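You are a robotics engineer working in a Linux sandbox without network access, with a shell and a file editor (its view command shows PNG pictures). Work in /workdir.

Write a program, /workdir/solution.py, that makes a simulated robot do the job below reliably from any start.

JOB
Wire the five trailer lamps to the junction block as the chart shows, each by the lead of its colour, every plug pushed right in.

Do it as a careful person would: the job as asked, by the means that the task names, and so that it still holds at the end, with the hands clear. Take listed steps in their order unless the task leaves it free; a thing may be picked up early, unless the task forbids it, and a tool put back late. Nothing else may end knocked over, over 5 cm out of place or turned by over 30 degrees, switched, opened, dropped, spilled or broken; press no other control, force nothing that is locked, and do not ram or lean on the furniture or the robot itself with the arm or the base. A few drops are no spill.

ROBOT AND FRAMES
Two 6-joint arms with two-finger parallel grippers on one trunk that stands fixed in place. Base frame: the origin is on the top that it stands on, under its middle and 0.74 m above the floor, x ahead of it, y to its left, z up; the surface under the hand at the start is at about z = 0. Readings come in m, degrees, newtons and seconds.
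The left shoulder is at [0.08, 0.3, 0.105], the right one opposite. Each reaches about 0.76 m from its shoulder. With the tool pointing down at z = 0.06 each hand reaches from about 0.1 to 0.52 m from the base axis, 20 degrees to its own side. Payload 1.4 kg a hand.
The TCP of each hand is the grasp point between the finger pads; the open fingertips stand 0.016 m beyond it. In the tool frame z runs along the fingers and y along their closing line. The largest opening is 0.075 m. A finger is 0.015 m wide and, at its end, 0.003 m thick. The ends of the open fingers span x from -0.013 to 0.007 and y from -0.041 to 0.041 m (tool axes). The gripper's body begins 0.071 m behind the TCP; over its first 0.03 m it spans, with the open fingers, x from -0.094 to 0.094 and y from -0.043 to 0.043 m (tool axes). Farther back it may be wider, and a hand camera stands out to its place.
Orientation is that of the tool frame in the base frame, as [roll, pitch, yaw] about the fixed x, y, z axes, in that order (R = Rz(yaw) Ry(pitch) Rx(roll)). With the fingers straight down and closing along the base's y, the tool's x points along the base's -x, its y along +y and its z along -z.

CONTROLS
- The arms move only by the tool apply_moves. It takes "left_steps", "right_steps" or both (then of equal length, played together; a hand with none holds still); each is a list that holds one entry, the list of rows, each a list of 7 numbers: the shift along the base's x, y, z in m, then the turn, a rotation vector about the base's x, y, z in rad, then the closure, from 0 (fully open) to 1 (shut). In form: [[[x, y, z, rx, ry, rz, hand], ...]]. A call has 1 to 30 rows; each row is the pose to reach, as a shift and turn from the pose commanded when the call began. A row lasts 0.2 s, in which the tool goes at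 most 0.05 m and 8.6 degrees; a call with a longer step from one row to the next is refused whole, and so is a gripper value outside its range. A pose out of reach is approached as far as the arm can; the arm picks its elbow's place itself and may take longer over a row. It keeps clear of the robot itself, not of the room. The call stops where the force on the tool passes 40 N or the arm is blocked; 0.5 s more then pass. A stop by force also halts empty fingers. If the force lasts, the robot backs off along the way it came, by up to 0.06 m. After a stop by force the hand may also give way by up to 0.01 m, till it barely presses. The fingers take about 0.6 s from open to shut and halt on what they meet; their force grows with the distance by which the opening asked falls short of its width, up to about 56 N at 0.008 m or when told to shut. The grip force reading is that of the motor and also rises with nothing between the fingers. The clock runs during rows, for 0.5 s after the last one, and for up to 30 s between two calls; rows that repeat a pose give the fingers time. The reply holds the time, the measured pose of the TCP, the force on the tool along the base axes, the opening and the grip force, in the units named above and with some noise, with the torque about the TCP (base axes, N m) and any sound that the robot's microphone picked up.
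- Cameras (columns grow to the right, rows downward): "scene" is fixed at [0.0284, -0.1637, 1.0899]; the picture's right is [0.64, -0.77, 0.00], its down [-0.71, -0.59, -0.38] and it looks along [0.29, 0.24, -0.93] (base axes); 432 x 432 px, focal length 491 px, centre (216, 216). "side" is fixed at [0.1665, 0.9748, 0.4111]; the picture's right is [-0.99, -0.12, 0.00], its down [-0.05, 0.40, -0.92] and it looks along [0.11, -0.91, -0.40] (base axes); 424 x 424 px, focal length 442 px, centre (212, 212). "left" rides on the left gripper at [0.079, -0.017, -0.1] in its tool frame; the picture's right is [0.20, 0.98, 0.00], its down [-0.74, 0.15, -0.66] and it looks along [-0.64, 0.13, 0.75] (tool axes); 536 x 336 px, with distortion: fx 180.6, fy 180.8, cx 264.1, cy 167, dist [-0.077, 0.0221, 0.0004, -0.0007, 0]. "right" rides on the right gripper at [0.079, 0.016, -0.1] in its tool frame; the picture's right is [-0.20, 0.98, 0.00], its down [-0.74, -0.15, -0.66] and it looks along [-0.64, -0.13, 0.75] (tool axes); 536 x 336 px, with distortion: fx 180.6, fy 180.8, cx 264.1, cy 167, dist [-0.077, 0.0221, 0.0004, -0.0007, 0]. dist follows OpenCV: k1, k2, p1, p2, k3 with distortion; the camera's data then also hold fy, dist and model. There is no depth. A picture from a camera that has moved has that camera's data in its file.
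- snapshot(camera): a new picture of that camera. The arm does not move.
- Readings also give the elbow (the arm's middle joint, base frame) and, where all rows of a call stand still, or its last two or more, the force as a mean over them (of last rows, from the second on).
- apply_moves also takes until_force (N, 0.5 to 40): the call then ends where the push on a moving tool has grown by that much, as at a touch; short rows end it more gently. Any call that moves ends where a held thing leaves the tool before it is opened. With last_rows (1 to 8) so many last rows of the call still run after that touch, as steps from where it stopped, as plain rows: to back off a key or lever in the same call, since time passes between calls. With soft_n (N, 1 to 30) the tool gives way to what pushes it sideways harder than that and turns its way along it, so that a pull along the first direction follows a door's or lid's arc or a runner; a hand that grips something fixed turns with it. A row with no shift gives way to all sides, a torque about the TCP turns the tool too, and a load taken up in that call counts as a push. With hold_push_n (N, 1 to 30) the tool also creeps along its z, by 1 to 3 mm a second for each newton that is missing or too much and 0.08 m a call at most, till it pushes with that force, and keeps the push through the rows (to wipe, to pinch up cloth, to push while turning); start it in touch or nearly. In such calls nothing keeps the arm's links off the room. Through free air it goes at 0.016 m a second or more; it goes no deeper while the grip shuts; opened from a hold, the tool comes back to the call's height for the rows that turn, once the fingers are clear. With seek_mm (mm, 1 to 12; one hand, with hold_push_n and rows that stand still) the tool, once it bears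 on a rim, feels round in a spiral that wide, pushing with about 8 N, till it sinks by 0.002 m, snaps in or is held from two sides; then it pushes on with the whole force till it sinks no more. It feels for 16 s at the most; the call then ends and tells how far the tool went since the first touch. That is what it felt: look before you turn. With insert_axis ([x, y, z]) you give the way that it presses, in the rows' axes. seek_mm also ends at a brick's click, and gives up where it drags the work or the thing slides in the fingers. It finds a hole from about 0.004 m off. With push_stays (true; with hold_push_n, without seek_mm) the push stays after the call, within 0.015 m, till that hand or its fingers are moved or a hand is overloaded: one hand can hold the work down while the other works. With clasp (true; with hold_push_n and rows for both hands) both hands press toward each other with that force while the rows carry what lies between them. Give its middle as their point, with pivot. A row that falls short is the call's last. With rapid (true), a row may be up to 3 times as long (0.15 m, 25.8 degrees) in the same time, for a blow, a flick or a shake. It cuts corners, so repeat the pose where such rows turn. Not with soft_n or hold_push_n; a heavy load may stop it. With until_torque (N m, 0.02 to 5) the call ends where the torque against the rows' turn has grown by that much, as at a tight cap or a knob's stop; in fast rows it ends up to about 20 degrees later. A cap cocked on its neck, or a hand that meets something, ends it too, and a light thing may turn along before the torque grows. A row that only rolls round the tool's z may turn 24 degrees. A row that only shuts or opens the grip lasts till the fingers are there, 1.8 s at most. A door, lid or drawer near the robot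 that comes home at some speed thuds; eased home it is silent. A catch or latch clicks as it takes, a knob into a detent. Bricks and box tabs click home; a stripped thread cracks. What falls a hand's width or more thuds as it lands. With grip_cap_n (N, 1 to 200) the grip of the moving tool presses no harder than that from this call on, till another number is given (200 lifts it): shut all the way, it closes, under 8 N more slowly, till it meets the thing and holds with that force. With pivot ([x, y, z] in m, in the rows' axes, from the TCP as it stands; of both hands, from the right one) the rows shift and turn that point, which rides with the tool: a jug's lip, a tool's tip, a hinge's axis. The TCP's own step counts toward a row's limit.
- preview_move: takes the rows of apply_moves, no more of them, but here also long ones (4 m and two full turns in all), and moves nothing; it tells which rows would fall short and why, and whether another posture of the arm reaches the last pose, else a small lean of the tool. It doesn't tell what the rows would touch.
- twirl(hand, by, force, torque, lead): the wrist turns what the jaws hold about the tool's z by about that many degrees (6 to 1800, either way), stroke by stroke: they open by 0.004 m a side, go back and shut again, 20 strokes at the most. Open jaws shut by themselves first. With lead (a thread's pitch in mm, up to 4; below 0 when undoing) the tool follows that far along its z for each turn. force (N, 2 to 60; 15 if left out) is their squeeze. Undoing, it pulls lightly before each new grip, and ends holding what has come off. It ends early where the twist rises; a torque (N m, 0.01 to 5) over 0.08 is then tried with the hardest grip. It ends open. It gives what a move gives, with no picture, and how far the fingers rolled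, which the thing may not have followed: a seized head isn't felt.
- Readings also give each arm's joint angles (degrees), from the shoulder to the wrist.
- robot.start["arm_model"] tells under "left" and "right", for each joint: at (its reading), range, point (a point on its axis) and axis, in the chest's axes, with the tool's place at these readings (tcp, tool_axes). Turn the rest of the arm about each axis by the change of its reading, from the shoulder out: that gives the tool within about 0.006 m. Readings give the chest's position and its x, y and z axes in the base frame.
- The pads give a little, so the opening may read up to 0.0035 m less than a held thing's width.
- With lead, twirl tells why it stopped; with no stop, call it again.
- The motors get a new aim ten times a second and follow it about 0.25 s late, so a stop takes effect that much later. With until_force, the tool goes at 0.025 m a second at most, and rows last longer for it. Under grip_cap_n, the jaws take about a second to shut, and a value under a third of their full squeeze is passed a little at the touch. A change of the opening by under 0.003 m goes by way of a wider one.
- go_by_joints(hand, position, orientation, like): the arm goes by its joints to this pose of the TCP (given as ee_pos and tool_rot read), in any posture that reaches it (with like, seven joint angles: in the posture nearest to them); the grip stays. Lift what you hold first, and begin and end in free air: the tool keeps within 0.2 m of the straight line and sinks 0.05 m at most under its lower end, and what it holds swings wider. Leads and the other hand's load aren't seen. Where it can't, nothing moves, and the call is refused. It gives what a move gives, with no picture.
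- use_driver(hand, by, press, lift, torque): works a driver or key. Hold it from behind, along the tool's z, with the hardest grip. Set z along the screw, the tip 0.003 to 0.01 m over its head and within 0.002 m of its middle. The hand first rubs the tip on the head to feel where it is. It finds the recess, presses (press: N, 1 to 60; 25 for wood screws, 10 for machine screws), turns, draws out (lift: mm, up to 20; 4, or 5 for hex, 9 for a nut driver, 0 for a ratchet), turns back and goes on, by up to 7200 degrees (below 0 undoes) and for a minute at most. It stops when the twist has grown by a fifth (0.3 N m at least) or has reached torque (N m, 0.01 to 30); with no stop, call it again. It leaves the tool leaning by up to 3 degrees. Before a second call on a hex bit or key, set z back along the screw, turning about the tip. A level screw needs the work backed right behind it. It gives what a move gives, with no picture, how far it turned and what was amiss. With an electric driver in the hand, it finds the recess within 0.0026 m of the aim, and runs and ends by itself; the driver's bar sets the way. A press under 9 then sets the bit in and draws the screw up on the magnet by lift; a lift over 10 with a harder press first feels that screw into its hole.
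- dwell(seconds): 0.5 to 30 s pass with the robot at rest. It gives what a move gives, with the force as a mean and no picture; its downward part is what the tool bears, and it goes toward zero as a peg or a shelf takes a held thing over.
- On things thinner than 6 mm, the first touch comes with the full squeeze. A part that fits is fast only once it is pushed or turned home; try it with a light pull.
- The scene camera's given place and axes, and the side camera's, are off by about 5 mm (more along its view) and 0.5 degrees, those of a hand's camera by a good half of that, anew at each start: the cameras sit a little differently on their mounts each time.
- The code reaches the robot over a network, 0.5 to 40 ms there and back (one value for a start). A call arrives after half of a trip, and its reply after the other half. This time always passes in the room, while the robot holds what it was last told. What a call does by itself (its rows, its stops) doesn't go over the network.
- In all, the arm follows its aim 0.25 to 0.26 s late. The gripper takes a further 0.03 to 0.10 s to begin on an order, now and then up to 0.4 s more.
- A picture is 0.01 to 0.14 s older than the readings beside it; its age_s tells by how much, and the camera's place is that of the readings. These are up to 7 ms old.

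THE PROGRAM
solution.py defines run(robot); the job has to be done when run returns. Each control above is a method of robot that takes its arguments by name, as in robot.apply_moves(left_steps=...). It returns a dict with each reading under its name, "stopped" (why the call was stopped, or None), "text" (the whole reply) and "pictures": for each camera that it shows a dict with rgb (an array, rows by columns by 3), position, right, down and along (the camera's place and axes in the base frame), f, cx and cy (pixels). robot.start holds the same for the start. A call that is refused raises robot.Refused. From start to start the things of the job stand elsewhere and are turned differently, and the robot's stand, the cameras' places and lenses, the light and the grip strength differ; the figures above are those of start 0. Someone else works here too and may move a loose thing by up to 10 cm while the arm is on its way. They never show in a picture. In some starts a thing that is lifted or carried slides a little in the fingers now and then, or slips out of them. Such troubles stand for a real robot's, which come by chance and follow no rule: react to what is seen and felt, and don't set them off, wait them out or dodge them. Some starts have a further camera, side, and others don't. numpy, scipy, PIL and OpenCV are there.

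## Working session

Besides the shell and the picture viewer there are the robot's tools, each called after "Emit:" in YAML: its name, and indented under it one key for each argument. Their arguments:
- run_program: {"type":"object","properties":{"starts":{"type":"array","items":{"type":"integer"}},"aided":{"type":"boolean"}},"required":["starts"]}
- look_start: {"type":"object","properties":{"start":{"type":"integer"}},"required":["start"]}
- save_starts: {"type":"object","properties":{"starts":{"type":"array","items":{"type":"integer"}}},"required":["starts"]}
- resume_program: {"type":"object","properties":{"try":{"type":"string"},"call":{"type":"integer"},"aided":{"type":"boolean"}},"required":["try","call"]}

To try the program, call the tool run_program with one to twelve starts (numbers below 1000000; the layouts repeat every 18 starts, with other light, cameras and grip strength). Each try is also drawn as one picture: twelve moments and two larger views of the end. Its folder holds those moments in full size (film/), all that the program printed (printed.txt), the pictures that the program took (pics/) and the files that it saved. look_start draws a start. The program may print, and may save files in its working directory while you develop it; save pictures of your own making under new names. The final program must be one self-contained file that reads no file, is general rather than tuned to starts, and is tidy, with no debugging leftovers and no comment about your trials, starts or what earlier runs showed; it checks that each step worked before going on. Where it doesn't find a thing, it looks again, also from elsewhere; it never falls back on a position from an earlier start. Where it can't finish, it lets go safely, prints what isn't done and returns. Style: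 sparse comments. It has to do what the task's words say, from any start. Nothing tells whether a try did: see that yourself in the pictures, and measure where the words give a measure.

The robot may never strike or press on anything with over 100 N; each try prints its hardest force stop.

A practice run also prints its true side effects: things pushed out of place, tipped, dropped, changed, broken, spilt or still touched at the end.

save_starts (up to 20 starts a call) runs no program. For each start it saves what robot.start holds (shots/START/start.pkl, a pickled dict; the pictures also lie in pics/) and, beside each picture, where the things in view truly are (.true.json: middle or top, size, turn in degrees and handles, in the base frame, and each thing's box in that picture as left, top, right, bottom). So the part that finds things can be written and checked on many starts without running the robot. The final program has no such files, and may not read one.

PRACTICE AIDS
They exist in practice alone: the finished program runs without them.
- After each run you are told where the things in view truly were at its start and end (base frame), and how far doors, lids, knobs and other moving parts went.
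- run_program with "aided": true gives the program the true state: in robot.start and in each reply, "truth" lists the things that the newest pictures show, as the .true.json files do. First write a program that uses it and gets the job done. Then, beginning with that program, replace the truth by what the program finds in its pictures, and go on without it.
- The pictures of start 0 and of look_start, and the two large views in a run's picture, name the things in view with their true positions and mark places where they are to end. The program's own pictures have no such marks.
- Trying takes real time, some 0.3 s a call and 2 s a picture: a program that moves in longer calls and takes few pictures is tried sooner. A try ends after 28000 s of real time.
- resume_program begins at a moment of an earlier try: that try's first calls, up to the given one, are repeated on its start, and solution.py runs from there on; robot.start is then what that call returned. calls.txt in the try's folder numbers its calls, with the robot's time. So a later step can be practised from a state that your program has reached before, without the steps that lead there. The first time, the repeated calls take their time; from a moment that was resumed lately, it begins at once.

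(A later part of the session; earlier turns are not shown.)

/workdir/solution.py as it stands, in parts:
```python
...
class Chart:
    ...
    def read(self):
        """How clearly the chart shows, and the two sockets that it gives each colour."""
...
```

View /workdir/v/e120.png

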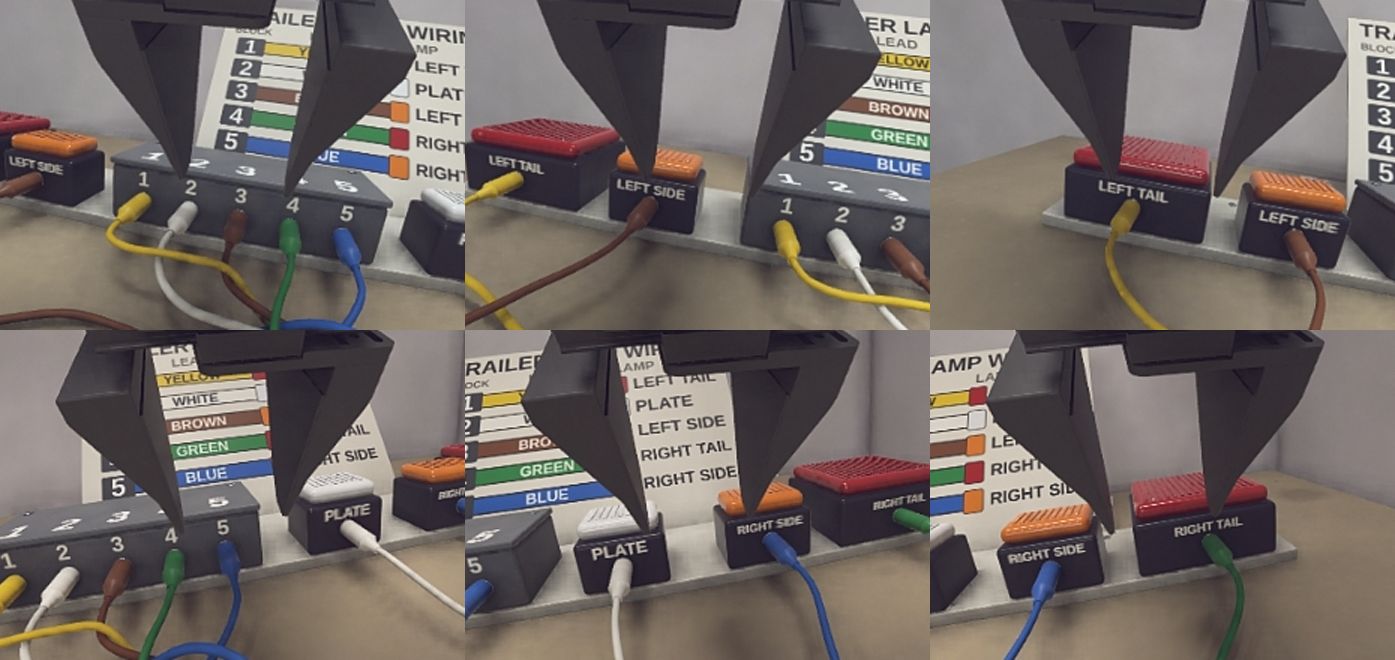

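View /workdir/runs/013_start122/film.png

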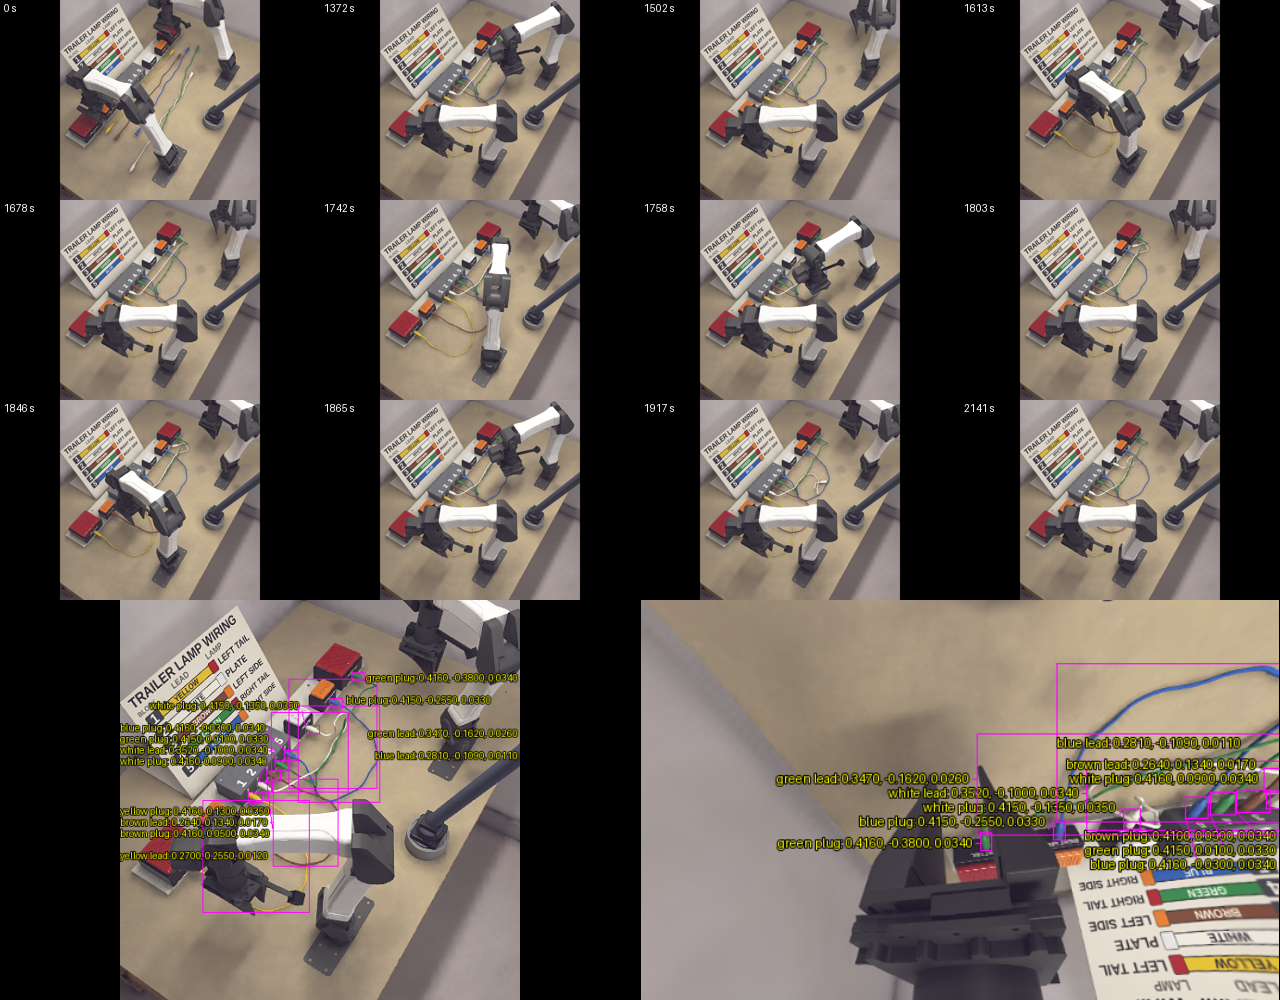

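View /workdir/runs/013_start119/film.png

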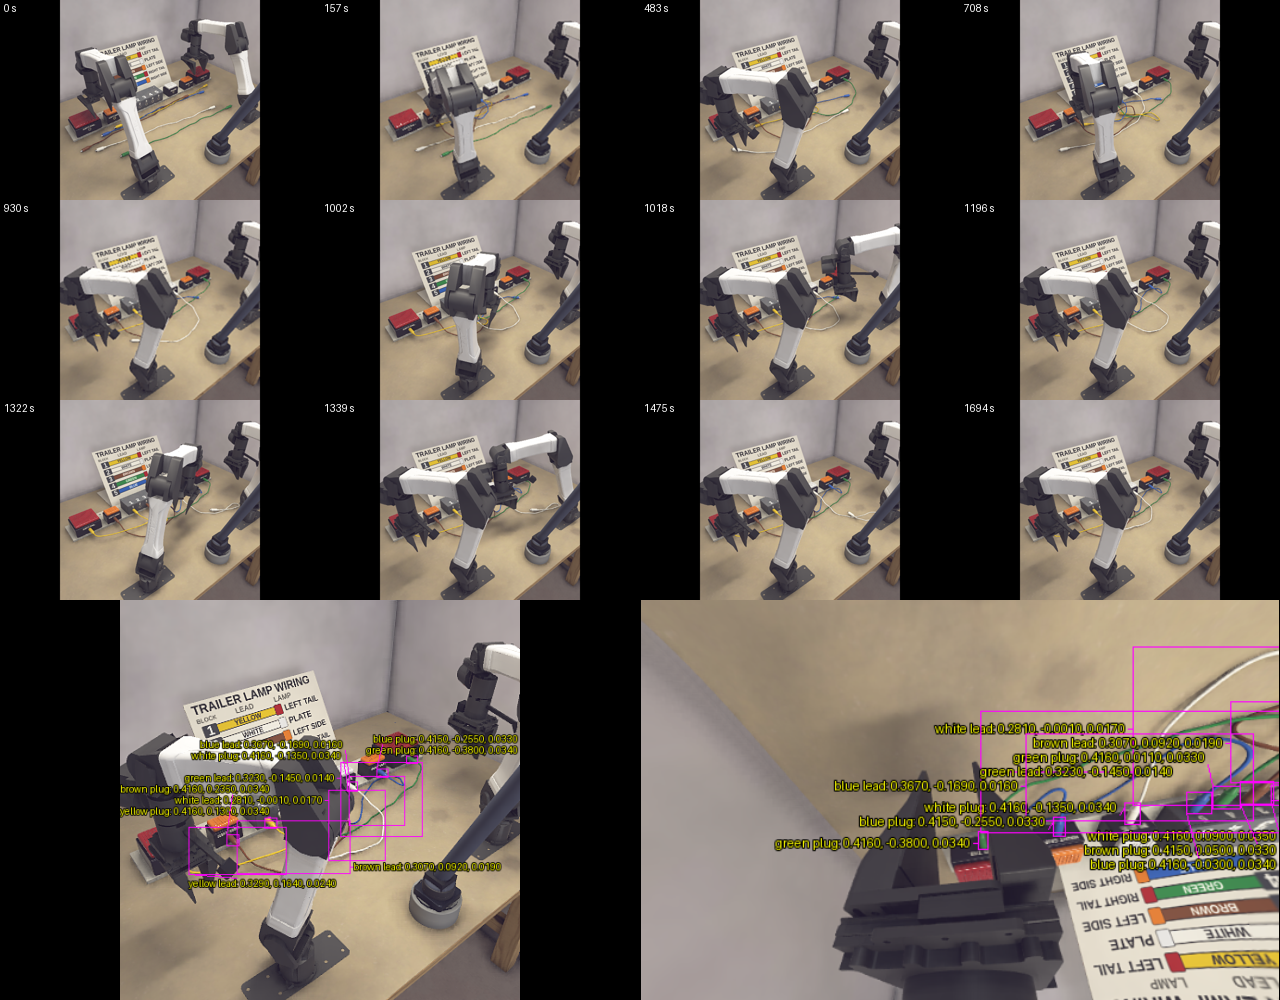

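```bash
cd /workdir && cmp solution.py final_v6.py && echo same && wc -l solution.py && python3 -c "import ast;ast.parse(open('solution.py').read());print('ok')" && grep -n "open(\|np.load\|pickle\|truth\|imwrite\|\.save" solution.py | head; grep -n "#" solution.py | head -60; ls
```

```text
same
1984 solution.py
ok
22:# Plug, measured along its axis from the barrel's front face.
27:# Sockets along the board, from the middle of the junction block; all lie in one upright plane.
34:# Housings: socket at the middle, width, depth, height, colour of the lens.
41:# A finger in the tool frame: z, x of its flared edge, thickness. Its straight edge is at x = 0.007.
46:# Where the axis of a held plug crosses the pads, and how far behind the barrel's front that is.
49:# The fingers lean this far toward the pin, so that they clear the housings when the plug is home.
119:# How each lead changes the red, green and blue of the table under it.
122:# Weights on red, green and blue that are high on a plug of that colour and low beside it.
469:# Where the barrel's shaded rear rim seems to lie, and by how many pixels blur swells an outline.
802:# N m for each radian that a joint is held off its aim, from the shoulder to the wrist.
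804:# Balls (x, y, z, radius) that fill a finger, y from its pad, and the rest of the hand.
919:        # Where the far end of the held lead is plugged in, and how far from there the hand may go.
1035:        # The arm counts as blocked once it trails its command by 0.1 m.
1064:    # The wall on the right, with a margin, measured along the board.
1278:            # Near a plug that is home its lead hangs in the air, and a pull on it draws the plug out.
1435:# Where along the board each hand stops to look at the sockets.
1645:# Offsets (left, up) at which the pin is offered to its socket, in turn.
1647:# Shares of the full force with which a plug is pushed, in turn.
1718:        # In the hand's shadow the white plug's outline is too faint to tell its distance by.
1758:        # In a rolled hand the lower finger rises as it shuts, so the hand sinks before it grips.
ba.py
ba2.py
col1.py
devwrap.py
dv.py
ed.py
final_v6.py
geo.py
ld.py
lib0.py
mk.py
mkfinal.py
mont.py
pics
ring1.py
runs
sh.py
shots
sm.sh
solution.py
sq.py
src
src_v1
src_v2
src_v3
src_v4
src_v5
src_v6
start0
t1.py
t10.py
t11.py
t12.py
t13.py
t14.py
t15.py
t16.py
t17.py
t18.py
t19.py
t2.py
t20.py
t21.py
t22.py
t23.py
t24.py
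t25.py
t26.py
t27.py
t28.py
t29.py
t3.py
t30.py
t31.py
t32.py
t33.py
t34.py
t35.py
t36.py
t37.py
t38.py
t39.py
t4.py
t40.py
t41.py
t42.py
t43.py
t44.py
t45.py
t46.py
t47.py
t48.py
t49.py
t5.py
t50.py
t51.py
t52.py
t6.py
t7.py
t8.py
t9.py
v
x1.py
x2.py
```

```bash
cd /workdir && sed -n 1,420p solution.py
```

```text
"""Wires the five trailer lamps to the junction block as the chart shows.

The robot finds the board and reads the chart, then takes the plugs one by one, steers each to its socket by the
hand's camera and pushes it until it snaps. A plug that lies badly is laid elsewhere first. At the end every plug
is pressed once more and looked at.
"""
import functools
import itertools

import cv2
import numpy as np
from scipy import ndimage, sparse
from scipy.optimize import linear_sum_assignment
from scipy.sparse.csgraph import dijkstra
from scipy.spatial.transform import Rotation

HANDS = ("left", "right")
COLOURS = ("yellow", "white", "brown", "green", "blue")
X, Y, Z = np.eye(3)
DOWN = np.diag([-1.0, 1.0, -1.0])

# Plug, measured along its axis from the barrel's front face.
PIN, BARREL, BOOT = 0.0085, 0.0286, 0.0395
RADIUS = 0.0065
LEAD_RADIUS, LEAD_LENGTH = 0.0023, 0.55

# Sockets along the board, from the middle of the junction block; all lie in one upright plane.
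SOCKETS = {
    "left tail": 0.3126, "left side": 0.1855,
    "1": 0.08, "2": 0.04, "3": 0.0, "4": -0.04, "5": -0.08,
    "plate": -0.1853, "right side": -0.3055, "right tail": -0.4320,
}
SOCKET_Z = 0.035
# Housings: socket at the middle, width, depth, height, colour of the lens.
HOUSINGS = (
    ("left tail", 0.120, 0.100, 0.072, "red"), ("left side", 0.076, 0.050, 0.072, "orange"),
    ("3", 0.222, 0.085, 0.060, None), ("plate", 0.072, 0.055, 0.072, None),
    ("right side", 0.076, 0.050, 0.072, "orange"), ("right tail", 0.120, 0.100, 0.072, "red"),
)

# A finger in the tool frame: z, x of its flared edge, thickness. Its straight edge is at x = 0.007.
FINGER = np.array([(0.016, -0.0035, 0.0015), (0.010, -0.0102, 0.0028), (0.001, -0.0174, 0.0043),
                   (-0.013, -0.0263, 0.0067), (-0.030, -0.0376, 0.0137), (-0.047, -0.094, 0.024),
                   (-0.062, -0.094, 0.030)])
PALM = np.array(list(itertools.product((-0.085, 0.012), (-0.05, 0.05), (-0.062, -0.1))))
# Where the axis of a held plug crosses the pads, and how far behind the barrel's front that is.
PAD = np.array([0.0015, 0.0, 0.012])
HOLD = 0.0195
# The fingers lean this far toward the pin, so that they clear the housings when the plug is home.
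LEAN = 35


def unit(v):
    v = np.asarray(v, float)
    return v / (np.linalg.norm(v, axis=-1, keepdims=True) + 1e-12)


def turn(vec):
    return Rotation.from_rotvec(vec).as_matrix()


def turn_of(mat):
    return Rotation.from_matrix(mat).as_rotvec()


def about(axis, degrees):
    return turn(axis * np.radians(degrees))


def heading(v):
    return float(np.degrees(np.arctan2(v[1], v[0])))


def toward(degrees):
    return np.array([np.cos(np.radians(degrees)), np.sin(np.radians(degrees)), 0.0])


def ramp(v, low, high):
    return np.clip((v - low) / (high - low), 0, 1)


def attitude(yaw, lean, roll=0.0):
    """Tool axes: the camera looks toward yaw, the fingers lean that way and roll about it."""
    return about(Z, yaw) @ about(X, roll) @ about(Y, -lean) @ DOWN


def angles(R):
    """Yaw, lean and roll of these tool axes."""
    yaw, roll, lean = Rotation.from_matrix(R @ DOWN).as_euler("ZXY", degrees=True)
    return np.array([yaw, -lean, roll])


def tip_depth(R, opening):
    """How far the lowest corner of the fingertips lies under the TCP."""
    return -min((R @ [x, side * (opening / 2 + 0.0007), 0.016])[2] for x in (-0.0035, 0.007) for side in (-1, 1))


def apart(a, b):
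    """Distance across the table."""
    return np.linalg.norm((np.asarray(a) - b)[..., :2], axis=-1)


def grid(origin, across, down, columns, rows):
    return (np.asarray(origin, float) + np.arange(columns)[None, :, None] * np.asarray(across)
            + np.arange(rows)[:, None, None] * np.asarray(down))


def solve(residual, x, rounds=4, soft=2.0):
    """Robust least squares from x on, for numbers that are each about 0 +- 1."""
    misses, one = residual(x), np.eye(len(x))
    jac = np.stack([(residual(x + step) - misses) / 0.01 for step in 0.01 * one], 1)
    for n in range(rounds):
        misses = residual(x) if n else misses
        weighted = jac.T / (1 + (misses / soft) ** 2)
        x = x - np.linalg.solve(weighted @ jac + one, weighted @ misses + x)
    return x


# How each lead changes the red, green and blue of the table under it.
TINT = {"yellow": (0.43, 0.29, -0.86), "white": (0.33, 0.51, 0.8), "brown": (-0.42, -0.64, -0.64),
        "green": (-0.79, -0.27, -0.54), "blue": (-0.8, -0.51, 0.26)}
# Weights on red, green and blue that are high on a plug of that colour and low beside it.
SIGNAL = {"yellow": (0.2, 1.8, -2.0), "green": (-2.5, 2.5, 0.0), "blue": (-1.2, 0.0, 1.2),
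          "brown": (5.5, -4.0, -1.5), "white": (0.3, 0.4, 0.7)}
HUE = 2.5


class View:
    """A picture with its camera. What is worked out from it is kept for the last few pictures only."""

    def __init__(self, picture):
        self.rgb = np.asarray(picture["rgb"])
        self.p = np.array(picture["position"], float)
        u, _, vt = np.linalg.svd(np.array([picture[k] for k in ("right", "down", "along")], float).T)
        self.R = u @ vt
        self.K = np.array([[picture["f"], 0, picture["cx"] - 0.5],
                           [0, picture.get("fy", picture["f"]), picture["cy"] - 0.5], [0, 0, 1.0]])
        self.dist = np.array(picture.get("dist", np.zeros(5)), float)
        self.own = np.zeros(self.rgb.shape[:2], np.float32)
        self.table = self.table_colour()

    @property
    def tone(self):
        return self.rgb.astype(np.float32) / self.table

    @property
    @functools.lru_cache(2)
    def grey(self):
        return self.tone.mean(2)

    def project(self, points, p=None, R=None):
        q = (np.asarray(points, float) - (self.p if p is None else p)) @ (self.R if R is None else R)
        depth = np.maximum(q[..., 2], 1e-4)
        x, y = q[..., 0] / depth, q[..., 1] / depth
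        r = np.minimum(x * x + y * y, 6)
        k1, k2, p1, p2, k3 = self.dist
        f = 1 + r * (k1 + r * (k2 + r * k3))
        u = x * f + 2 * p1 * x * y + p2 * (r + 2 * x * x)
        v = y * f + p1 * (r + 2 * y * y) + 2 * p2 * x * y
        return np.stack([self.K[0, 0] * u + self.K[0, 2], self.K[1, 1] * v + self.K[1, 2]], -1)

    def inside(self, uv, margin=1):
        rows, columns = self.own.shape
        return ((uv[..., 0] >= margin) & (uv[..., 0] < columns - margin)
                & (uv[..., 1] >= margin) & (uv[..., 1] < rows - margin))

    def visible(self, uv):
        return self.inside(uv) & (self.sample(self.own, uv) < 0.3)

    def resolves(self, points):
        """Whether these points of the table are near enough, and seen steeply enough, to make out a plug."""
        distance = np.linalg.norm(points - self.p, axis=-1)
        return (distance < 0.0034 * self.K[0, 0]) & (self.p[2] - points[..., 2] > 0.22 * distance)

    @staticmethod
    def sample(image, uv, mode=cv2.INTER_LINEAR):
        uv = np.clip(uv, -10, 2000).astype(np.float32)
        if uv.ndim == 2:
            return cv2.remap(image, uv[None, :, 0], uv[None, :, 1], mode)[0]
        return cv2.remap(image, uv[..., 0], uv[..., 1], mode)

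    def table_colour(self):
        uv = self.project(grid([0.0, -0.55, 0], 0.005 * X, 0.005 * Y, 90, 220))
        rgb = self.rgb.astype(np.float32) + 1
        for some in (self.sample(rgb, uv)[self.inside(uv)], rgb[::3, ::3].reshape(-1, 3)):
            red, blue = np.log(some[:, 0] / some[:, 1]), np.log(some[:, 2] / some[:, 1])
            tan = (red > 0.02) & (red < 0.3) & (blue < -0.08) & (blue > -0.45) & (some[:, 1] > 90)
            if tan.sum() > 100:
                return np.median(some[tan], 0)
        return np.median(some, 0)

    @functools.lru_cache(4)
    def masks(self):
        tone = cv2.GaussianBlur(self.tone, (0, 0), 0.6)
        light = np.maximum(tone[..., 1], 0.2)
        red = tone[..., 0] - tone[..., 1]
        blue = tone[..., 2] - tone[..., 1] - 0.1 * ramp(light, 1.0, 0.3)
        r, b = red / light, blue / light
        beside_blue = ramp(ndimage.maximum_filter(b, 5), 0.36, 0.46) * ramp(light, 1.2, 1.0)
        return {
            "yellow": ramp(b, -0.14, -0.34) * ramp(r, 0.3, 0.2) * ramp(r, -0.16, -0.06),
            "green": ramp(r, -0.1, -0.3) * ramp(b, 0.08, -0.02),
            "blue": ramp(b, 0.26, 0.5) * ramp(r, -0.04, -0.14),
            "brown": ramp(r, 0.11, 0.23) * ramp(r, 0.65, 0.5) * ramp(b, -0.42, -0.3) * ramp(b, 0.16, 0.06),
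            "white": (ramp(blue, 0.04, 0.11) * ramp(b, 0.36, 0.27) * ramp(light, 0.55, 0.85)
                      * ramp(np.abs(r + 0.05), 0.2, 0.14) * (1 - beside_blue)),
            "red": ramp(r, 0.9, 1.3) * ramp(b, -0.1, 0.05) * ramp(red, 0.25, 0.4),
            "orange": ramp(r, 0.3, 0.45) * ramp(b, -0.2, -0.35) * ramp(red, 0.25, 0.35),
        }

    def mask(self, colour):
        """How much each pixel looks like that colour, from 0 to 1."""
        return np.asarray(self.masks()[colour], np.float32)

    def leads(self):
        """Like the masks, but also for leads so thin that they only tint the table."""
        smooth = cv2.GaussianBlur(self.tone, (0, 0), 1.1)
        ground = cv2.medianBlur(np.clip(smooth * 128, 0, 255).astype(np.uint8), 17) / 128
        tint = (smooth - ground) / np.maximum(ground, 0.3)
        tint -= 0.6 * tint.mean(2, keepdims=True)
        strong = ramp(np.linalg.norm(tint, axis=2), 0.025, 0.08) * ramp(np.abs(ground - 1).max(2), 0.6, 0.45)
        tint, shown = unit(tint), {}
        for colour, way in TINT.items():
            thin = strong * ramp(tint @ unit(np.subtract(way, 0.6 * np.mean(way))), 0.9, 0.96)
            shown[colour] = np.maximum(thin, (colour != "white") * self.mask(colour)).astype(np.float32)
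        return shown

    @functools.lru_cache(4)
    def signals(self, colour):
        """Pictures that are high on a plug of that colour and low beside it; white needs its hue as well."""
        signals = [self.tone @ np.array(SIGNAL[colour], np.float32)]
        if colour == "white":
            tone = cv2.GaussianBlur(self.tone, (0, 0), 0.5)
            signals.append(HUE * (tone[..., 2] - tone[..., :2].mean(2)) / (tone.mean(2) + 0.05))
        return signals

    def clutter(self, but):
        return np.max([self.mask(colour) for colour in COLOURS if colour != but], 0)

    def hide(self, points):
        uv = np.round(self.project(points) * 8).astype(np.int32)
        cv2.fillConvexPoly(self.own, cv2.convexHull(uv), 1.0, cv2.LINE_8, 3)

    def hide_ball(self, centre, radius):
        across = unit(np.cross(centre - self.p, self.R[:, 1]))
        rim = centre + radius * np.array([turn(unit(centre - self.p) * a) @ across for a in np.arange(12) * np.pi / 6])
        if (unit(rim - self.p) @ self.R[:, 2]).min() > 0.15:
            self.hide(rim)

    def hide_gripper(self, tcp, tool, width):
        for side in (-1, 1):
            rings = [[(x, side * (width / 2 + y), z)
                      for x, y in ((flare, 0), (0.007, 0), (0.007, thick), (flare, thick / 2))]
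                     for z, flare, thick in FINGER]
            for a, b in zip(rings, rings[1:]):
                self.hide(tcp + np.array(a + b) @ tool.T)
        self.hide(tcp + PALM @ tool.T)
        self.own = cv2.dilate(self.own, np.ones((3, 3), np.uint8))

    def drops(self, signals, uv, normal, reach):
        """How steeply the signals fall at steps along each normal: the steps, their pixels and the falls."""
        steps = np.arange(-reach - 2, reach + 2.01, 0.5)
        line = uv[:, None] + steps[None, :, None] * normal[:, None]
        sideways = normal[:, None, ::-1] * [0.6, -0.6]
        profiles = [sum(self.sample(signal, line + k * sideways, cv2.INTER_CUBIC) for k in (-1, 0, 1)) / 3
                    for signal in signals]
        slopes = ndimage.gaussian_filter1d(profiles, 1.3, axis=2, order=1, mode="nearest")
        return steps, line, np.maximum(-2 * slopes, 0).sum(0)

    def align(self, signals, uv, normal, reach):
        """The shift that lays this whole outline on falls of the signals."""
        steps, _, drop = self.drops(signals, uv, normal, reach)
        shifts = np.array([shift for shift in itertools.product(steps, steps) if np.hypot(*shift) <= reach])
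        at = np.round((shifts @ normal.T - steps[0]) / 0.5).astype(int)
        merit = np.sqrt(np.minimum(drop, 0.2) + 0.01)[np.arange(len(uv)), at].mean(1)
        return shifts[np.argmax(merit * (1 - 0.1 * np.sum(shifts ** 2, 1) / reach ** 2))]

    def edges(self, signals, uv, normal, reach, weight=None):
        """Where the signals fall most along each normal: the pixels, the falls and the weights just inside."""
        steps, line, drop = self.drops(signals, uv, normal, reach)
        inner = np.ones_like(drop) if weight is None else self.sample(weight, line - 1.5 * normal[:, None])
        merit = drop * (0.25 + inner) * np.exp(-0.5 * (steps / reach) ** 2)
        n, k = np.arange(len(uv)), 3 + np.argmax(merit[:, 3:-3], 1)
        for _ in range(2):
            k = k + np.argmax(drop[n[:, None], k[:, None] + [-1, 0, 1]], 1) - 1
        a, b, c = drop[n, k - 1], drop[n, k], drop[n, k + 1]
        offset = steps[k] + 0.5 * np.clip(0.5 * (c - a) / np.maximum(2 * b - a - c, 1e-6), -1, 1)
        return uv + offset[:, None] * normal, b * self.inside(uv, 3), inner[n, k]


def peak(score):
    """Sub-pixel row and column of the highest inner value, or None if it lies on the border."""
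    i, j = np.unravel_index(np.argmax(score), score.shape)
    if not (0 < i < score.shape[0] - 1 and 0 < j < score.shape[1] - 1):
        return None
    top = 2 * score[i, j] + 1e-9
    return (i + 0.5 * (score[i + 1, j] - score[i - 1, j]) / (top - score[i + 1, j] - score[i - 1, j]),
            j + 0.5 * (score[i, j + 1] - score[i, j - 1]) / (top - score[i, j + 1] - score[i, j - 1]))


class Board:
    """The row of lamps and the block: x runs into the sockets, y to the left."""

    PIXEL = 0.0005
    RING = np.exp(-((np.hypot(*np.mgrid[-18:19, -18:19]) * PIXEL - 0.0056) / 0.0014) ** 2).astype(np.float32)

    def __init__(self, origin, yaw):
        self.origin, self.yaw = np.array(origin, float), yaw
        self.labels, self.sharpness = {}, {}
        self.filled = {}

    @property
    def R(self):
        return about(Z, self.yaw)

    def world(self, local):
        return self.origin + np.asarray(local, float) @ self.R.T

    def local(self, points):
        return (np.asarray(points, float) - self.origin) @ self.R

    def socket(self, name):
        return self.world([0, SOCKETS[name], SOCKET_Z])

    def seated(self, colour):
        """The sockets that hold a plug of that colour."""
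        return [self.socket(name) for name, other in self.filled.items() if other == colour]

    @classmethod
    def from_lenses(cls, views):
        """Coarse place from the red and orange lenses, or None."""
        step, best = 0.004, (0, None)
        for yaw in range(-12, 13, 2):
            points = grid([0.2, -0.8, 0.069], step * Y, step * X, 400, 130) @ about(Z, yaw).T
            total = 0
            for colour in ("red", "orange"):
                seen = sum(v.sample(v.mask(colour), v.project(points)) for v in views)
                seen = np.minimum(seen, 1.5).astype(np.float32)
                for name, width, depth, _, lens in HOUSINGS:
                    if lens == colour:
                        mean = cv2.blur(seen, (round((width - 0.008) / step), round((depth - 0.008) / step)))
                        total = total + np.roll(mean, (-round(depth / 2 / step), -round(SOCKETS[name] / step)), (0, 1))
            at = np.unravel_index(np.argmax(total), total.shape)
            if total[at] - 0.01 * abs(yaw) > best[0]:
                best = (total[at] - 0.01 * abs(yaw), cls(points[at] * [1, 1, 0], yaw))
        return best[1] if best[0] > 1.2 else None

    def face(self, view, y, z, columns, rows, pose=()):
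        """The front plane round (y, z) as a flat grey picture, and which of it can be seen."""
        corner = [0, y + (columns - 1) / 2 * self.PIXEL, z + (rows - 1) / 2 * self.PIXEL]
        uv = view.project(self.world(grid(corner, -self.PIXEL * Y, -self.PIXEL * Z, columns, rows)), *pose)
        return view.sample(view.grey, uv, cv2.INTER_CUBIC), view.visible(uv)

    def match(self, view, pose, y, z, patch, reach):
        """Pixel at which a patch of the front plane shows, or None."""
        rows, columns = patch.shape
        image, seen = self.face(view, y, z, columns + 2 * reach, rows + 2 * reach, pose)
        seen = ndimage.minimum_filter(seen, 5)[reach:-reach, reach:-reach]
        if seen.mean() < (0.75 if patch is self.RING else 0.35) or patch[seen].std() < 0.5 * patch.std():
            return None
        score = np.nan_to_num(cv2.matchTemplate(image, patch, cv2.TM_CCOEFF_NORMED, mask=seen.astype(np.uint8)))
        at = peak(score)
        if at is None or score.max() < (0.62 if patch is self.RING else 0.8):
            return None
        point = self.world([0, y - (at[1] - reach) * self.PIXEL, z - (at[0] - reach) * self.PIXEL])
        return view.project(point, *pose)

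    def candidates(self, view):
        """Pixels that look like a socket's ring or a known label: {feature: (place, pixels, evidence)}."""
        image, seen = self.face(view, -0.06, SOCKET_Z, 1800, 200)
        found = {}
        for key, (y, z, patch) in [("ring", (0, 0, self.RING))] + list(self.labels.items()):
            middle = round((0.39 - y) / self.PIXEL)
            low, high = (0, 1800) if key == "ring" else (max(middle - 90, 0), min(middle + 90, 1800))
            if seen[:, low:high].mean() < 0.1:
                continue
            score = cv2.matchTemplate(image[:, low:high], patch, cv2.TM_CCOEFF_NORMED)
            floor = 0.55 if key == "ring" else 0.75
            i, j = np.nonzero((score == ndimage.maximum_filter(score, 13)) & (score > floor))
            rows, columns = i + patch.shape[0] // 2, j + low + patch.shape[1] // 2
            keep = seen[rows, columns]
            if not keep.any():
                continue
            local = np.c_[0 * rows, -0.06 + (899.5 - columns) * self.PIXEL, SOCKET_Z + (99.5 - rows) * self.PIXEL]
            hits = view.project(self.world(local[keep])), score[i, j][keep] - floor
            if key == "ring":
                found.update({name: (self.socket(name), hits[0], 2 + 16 * hits[1]) for name in SOCKETS})
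            else:
                found[key] = (self.world([0, y, z]), hits[0], 1 + 12 * hits[1])
        return found

    def locate(self, view, pivot, close=False):
        """Corrects the view's camera pose against the board. Gives the features used, if any."""
        sigma = np.repeat((0.006, 0.0012) if close else (0.035, 0.009), 3)
        p0, R0 = view.p.copy(), view.R.copy()

        def pose(x):
            tilt = turn(x[:3] * sigma[:3])
            return pivot + tilt @ (p0 - pivot) + x[3:] * sigma[3:], tilt @ R0

        x = np.zeros(6) if close else self.search(view, pose)
        if x is None:
            return []
        features = {name: (y, SOCKET_Z, self.RING) for name, y in SOCKETS.items() if name not in self.filled}
        features.update(self.labels)
        for reach in (9, 5):
            hits = {k: self.match(view, pose(x), *v, reach) for k, v in features.items()}
            keys = [k for k in hits if hits[k] is not None]
            if not keys:
                return []
            places = np.array([self.world([0, *features[k][:2]]) for k in keys])
            pixels = np.array([hits[k] for k in keys])
            x = solve(lambda x: (view.project(places, *pose(x)) - pixels).ravel() / 0.3, x)
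        view.p, view.R = pose(x)
        return [k for k, miss in zip(keys, np.linalg.norm(view.project(places) - pixels, axis=1)) if miss < 1.0]

    def search(self, view, pose):
        found = [v for k, v in self.candidates(view).items() if k not in self.filled]
        if not found:
            return None
```

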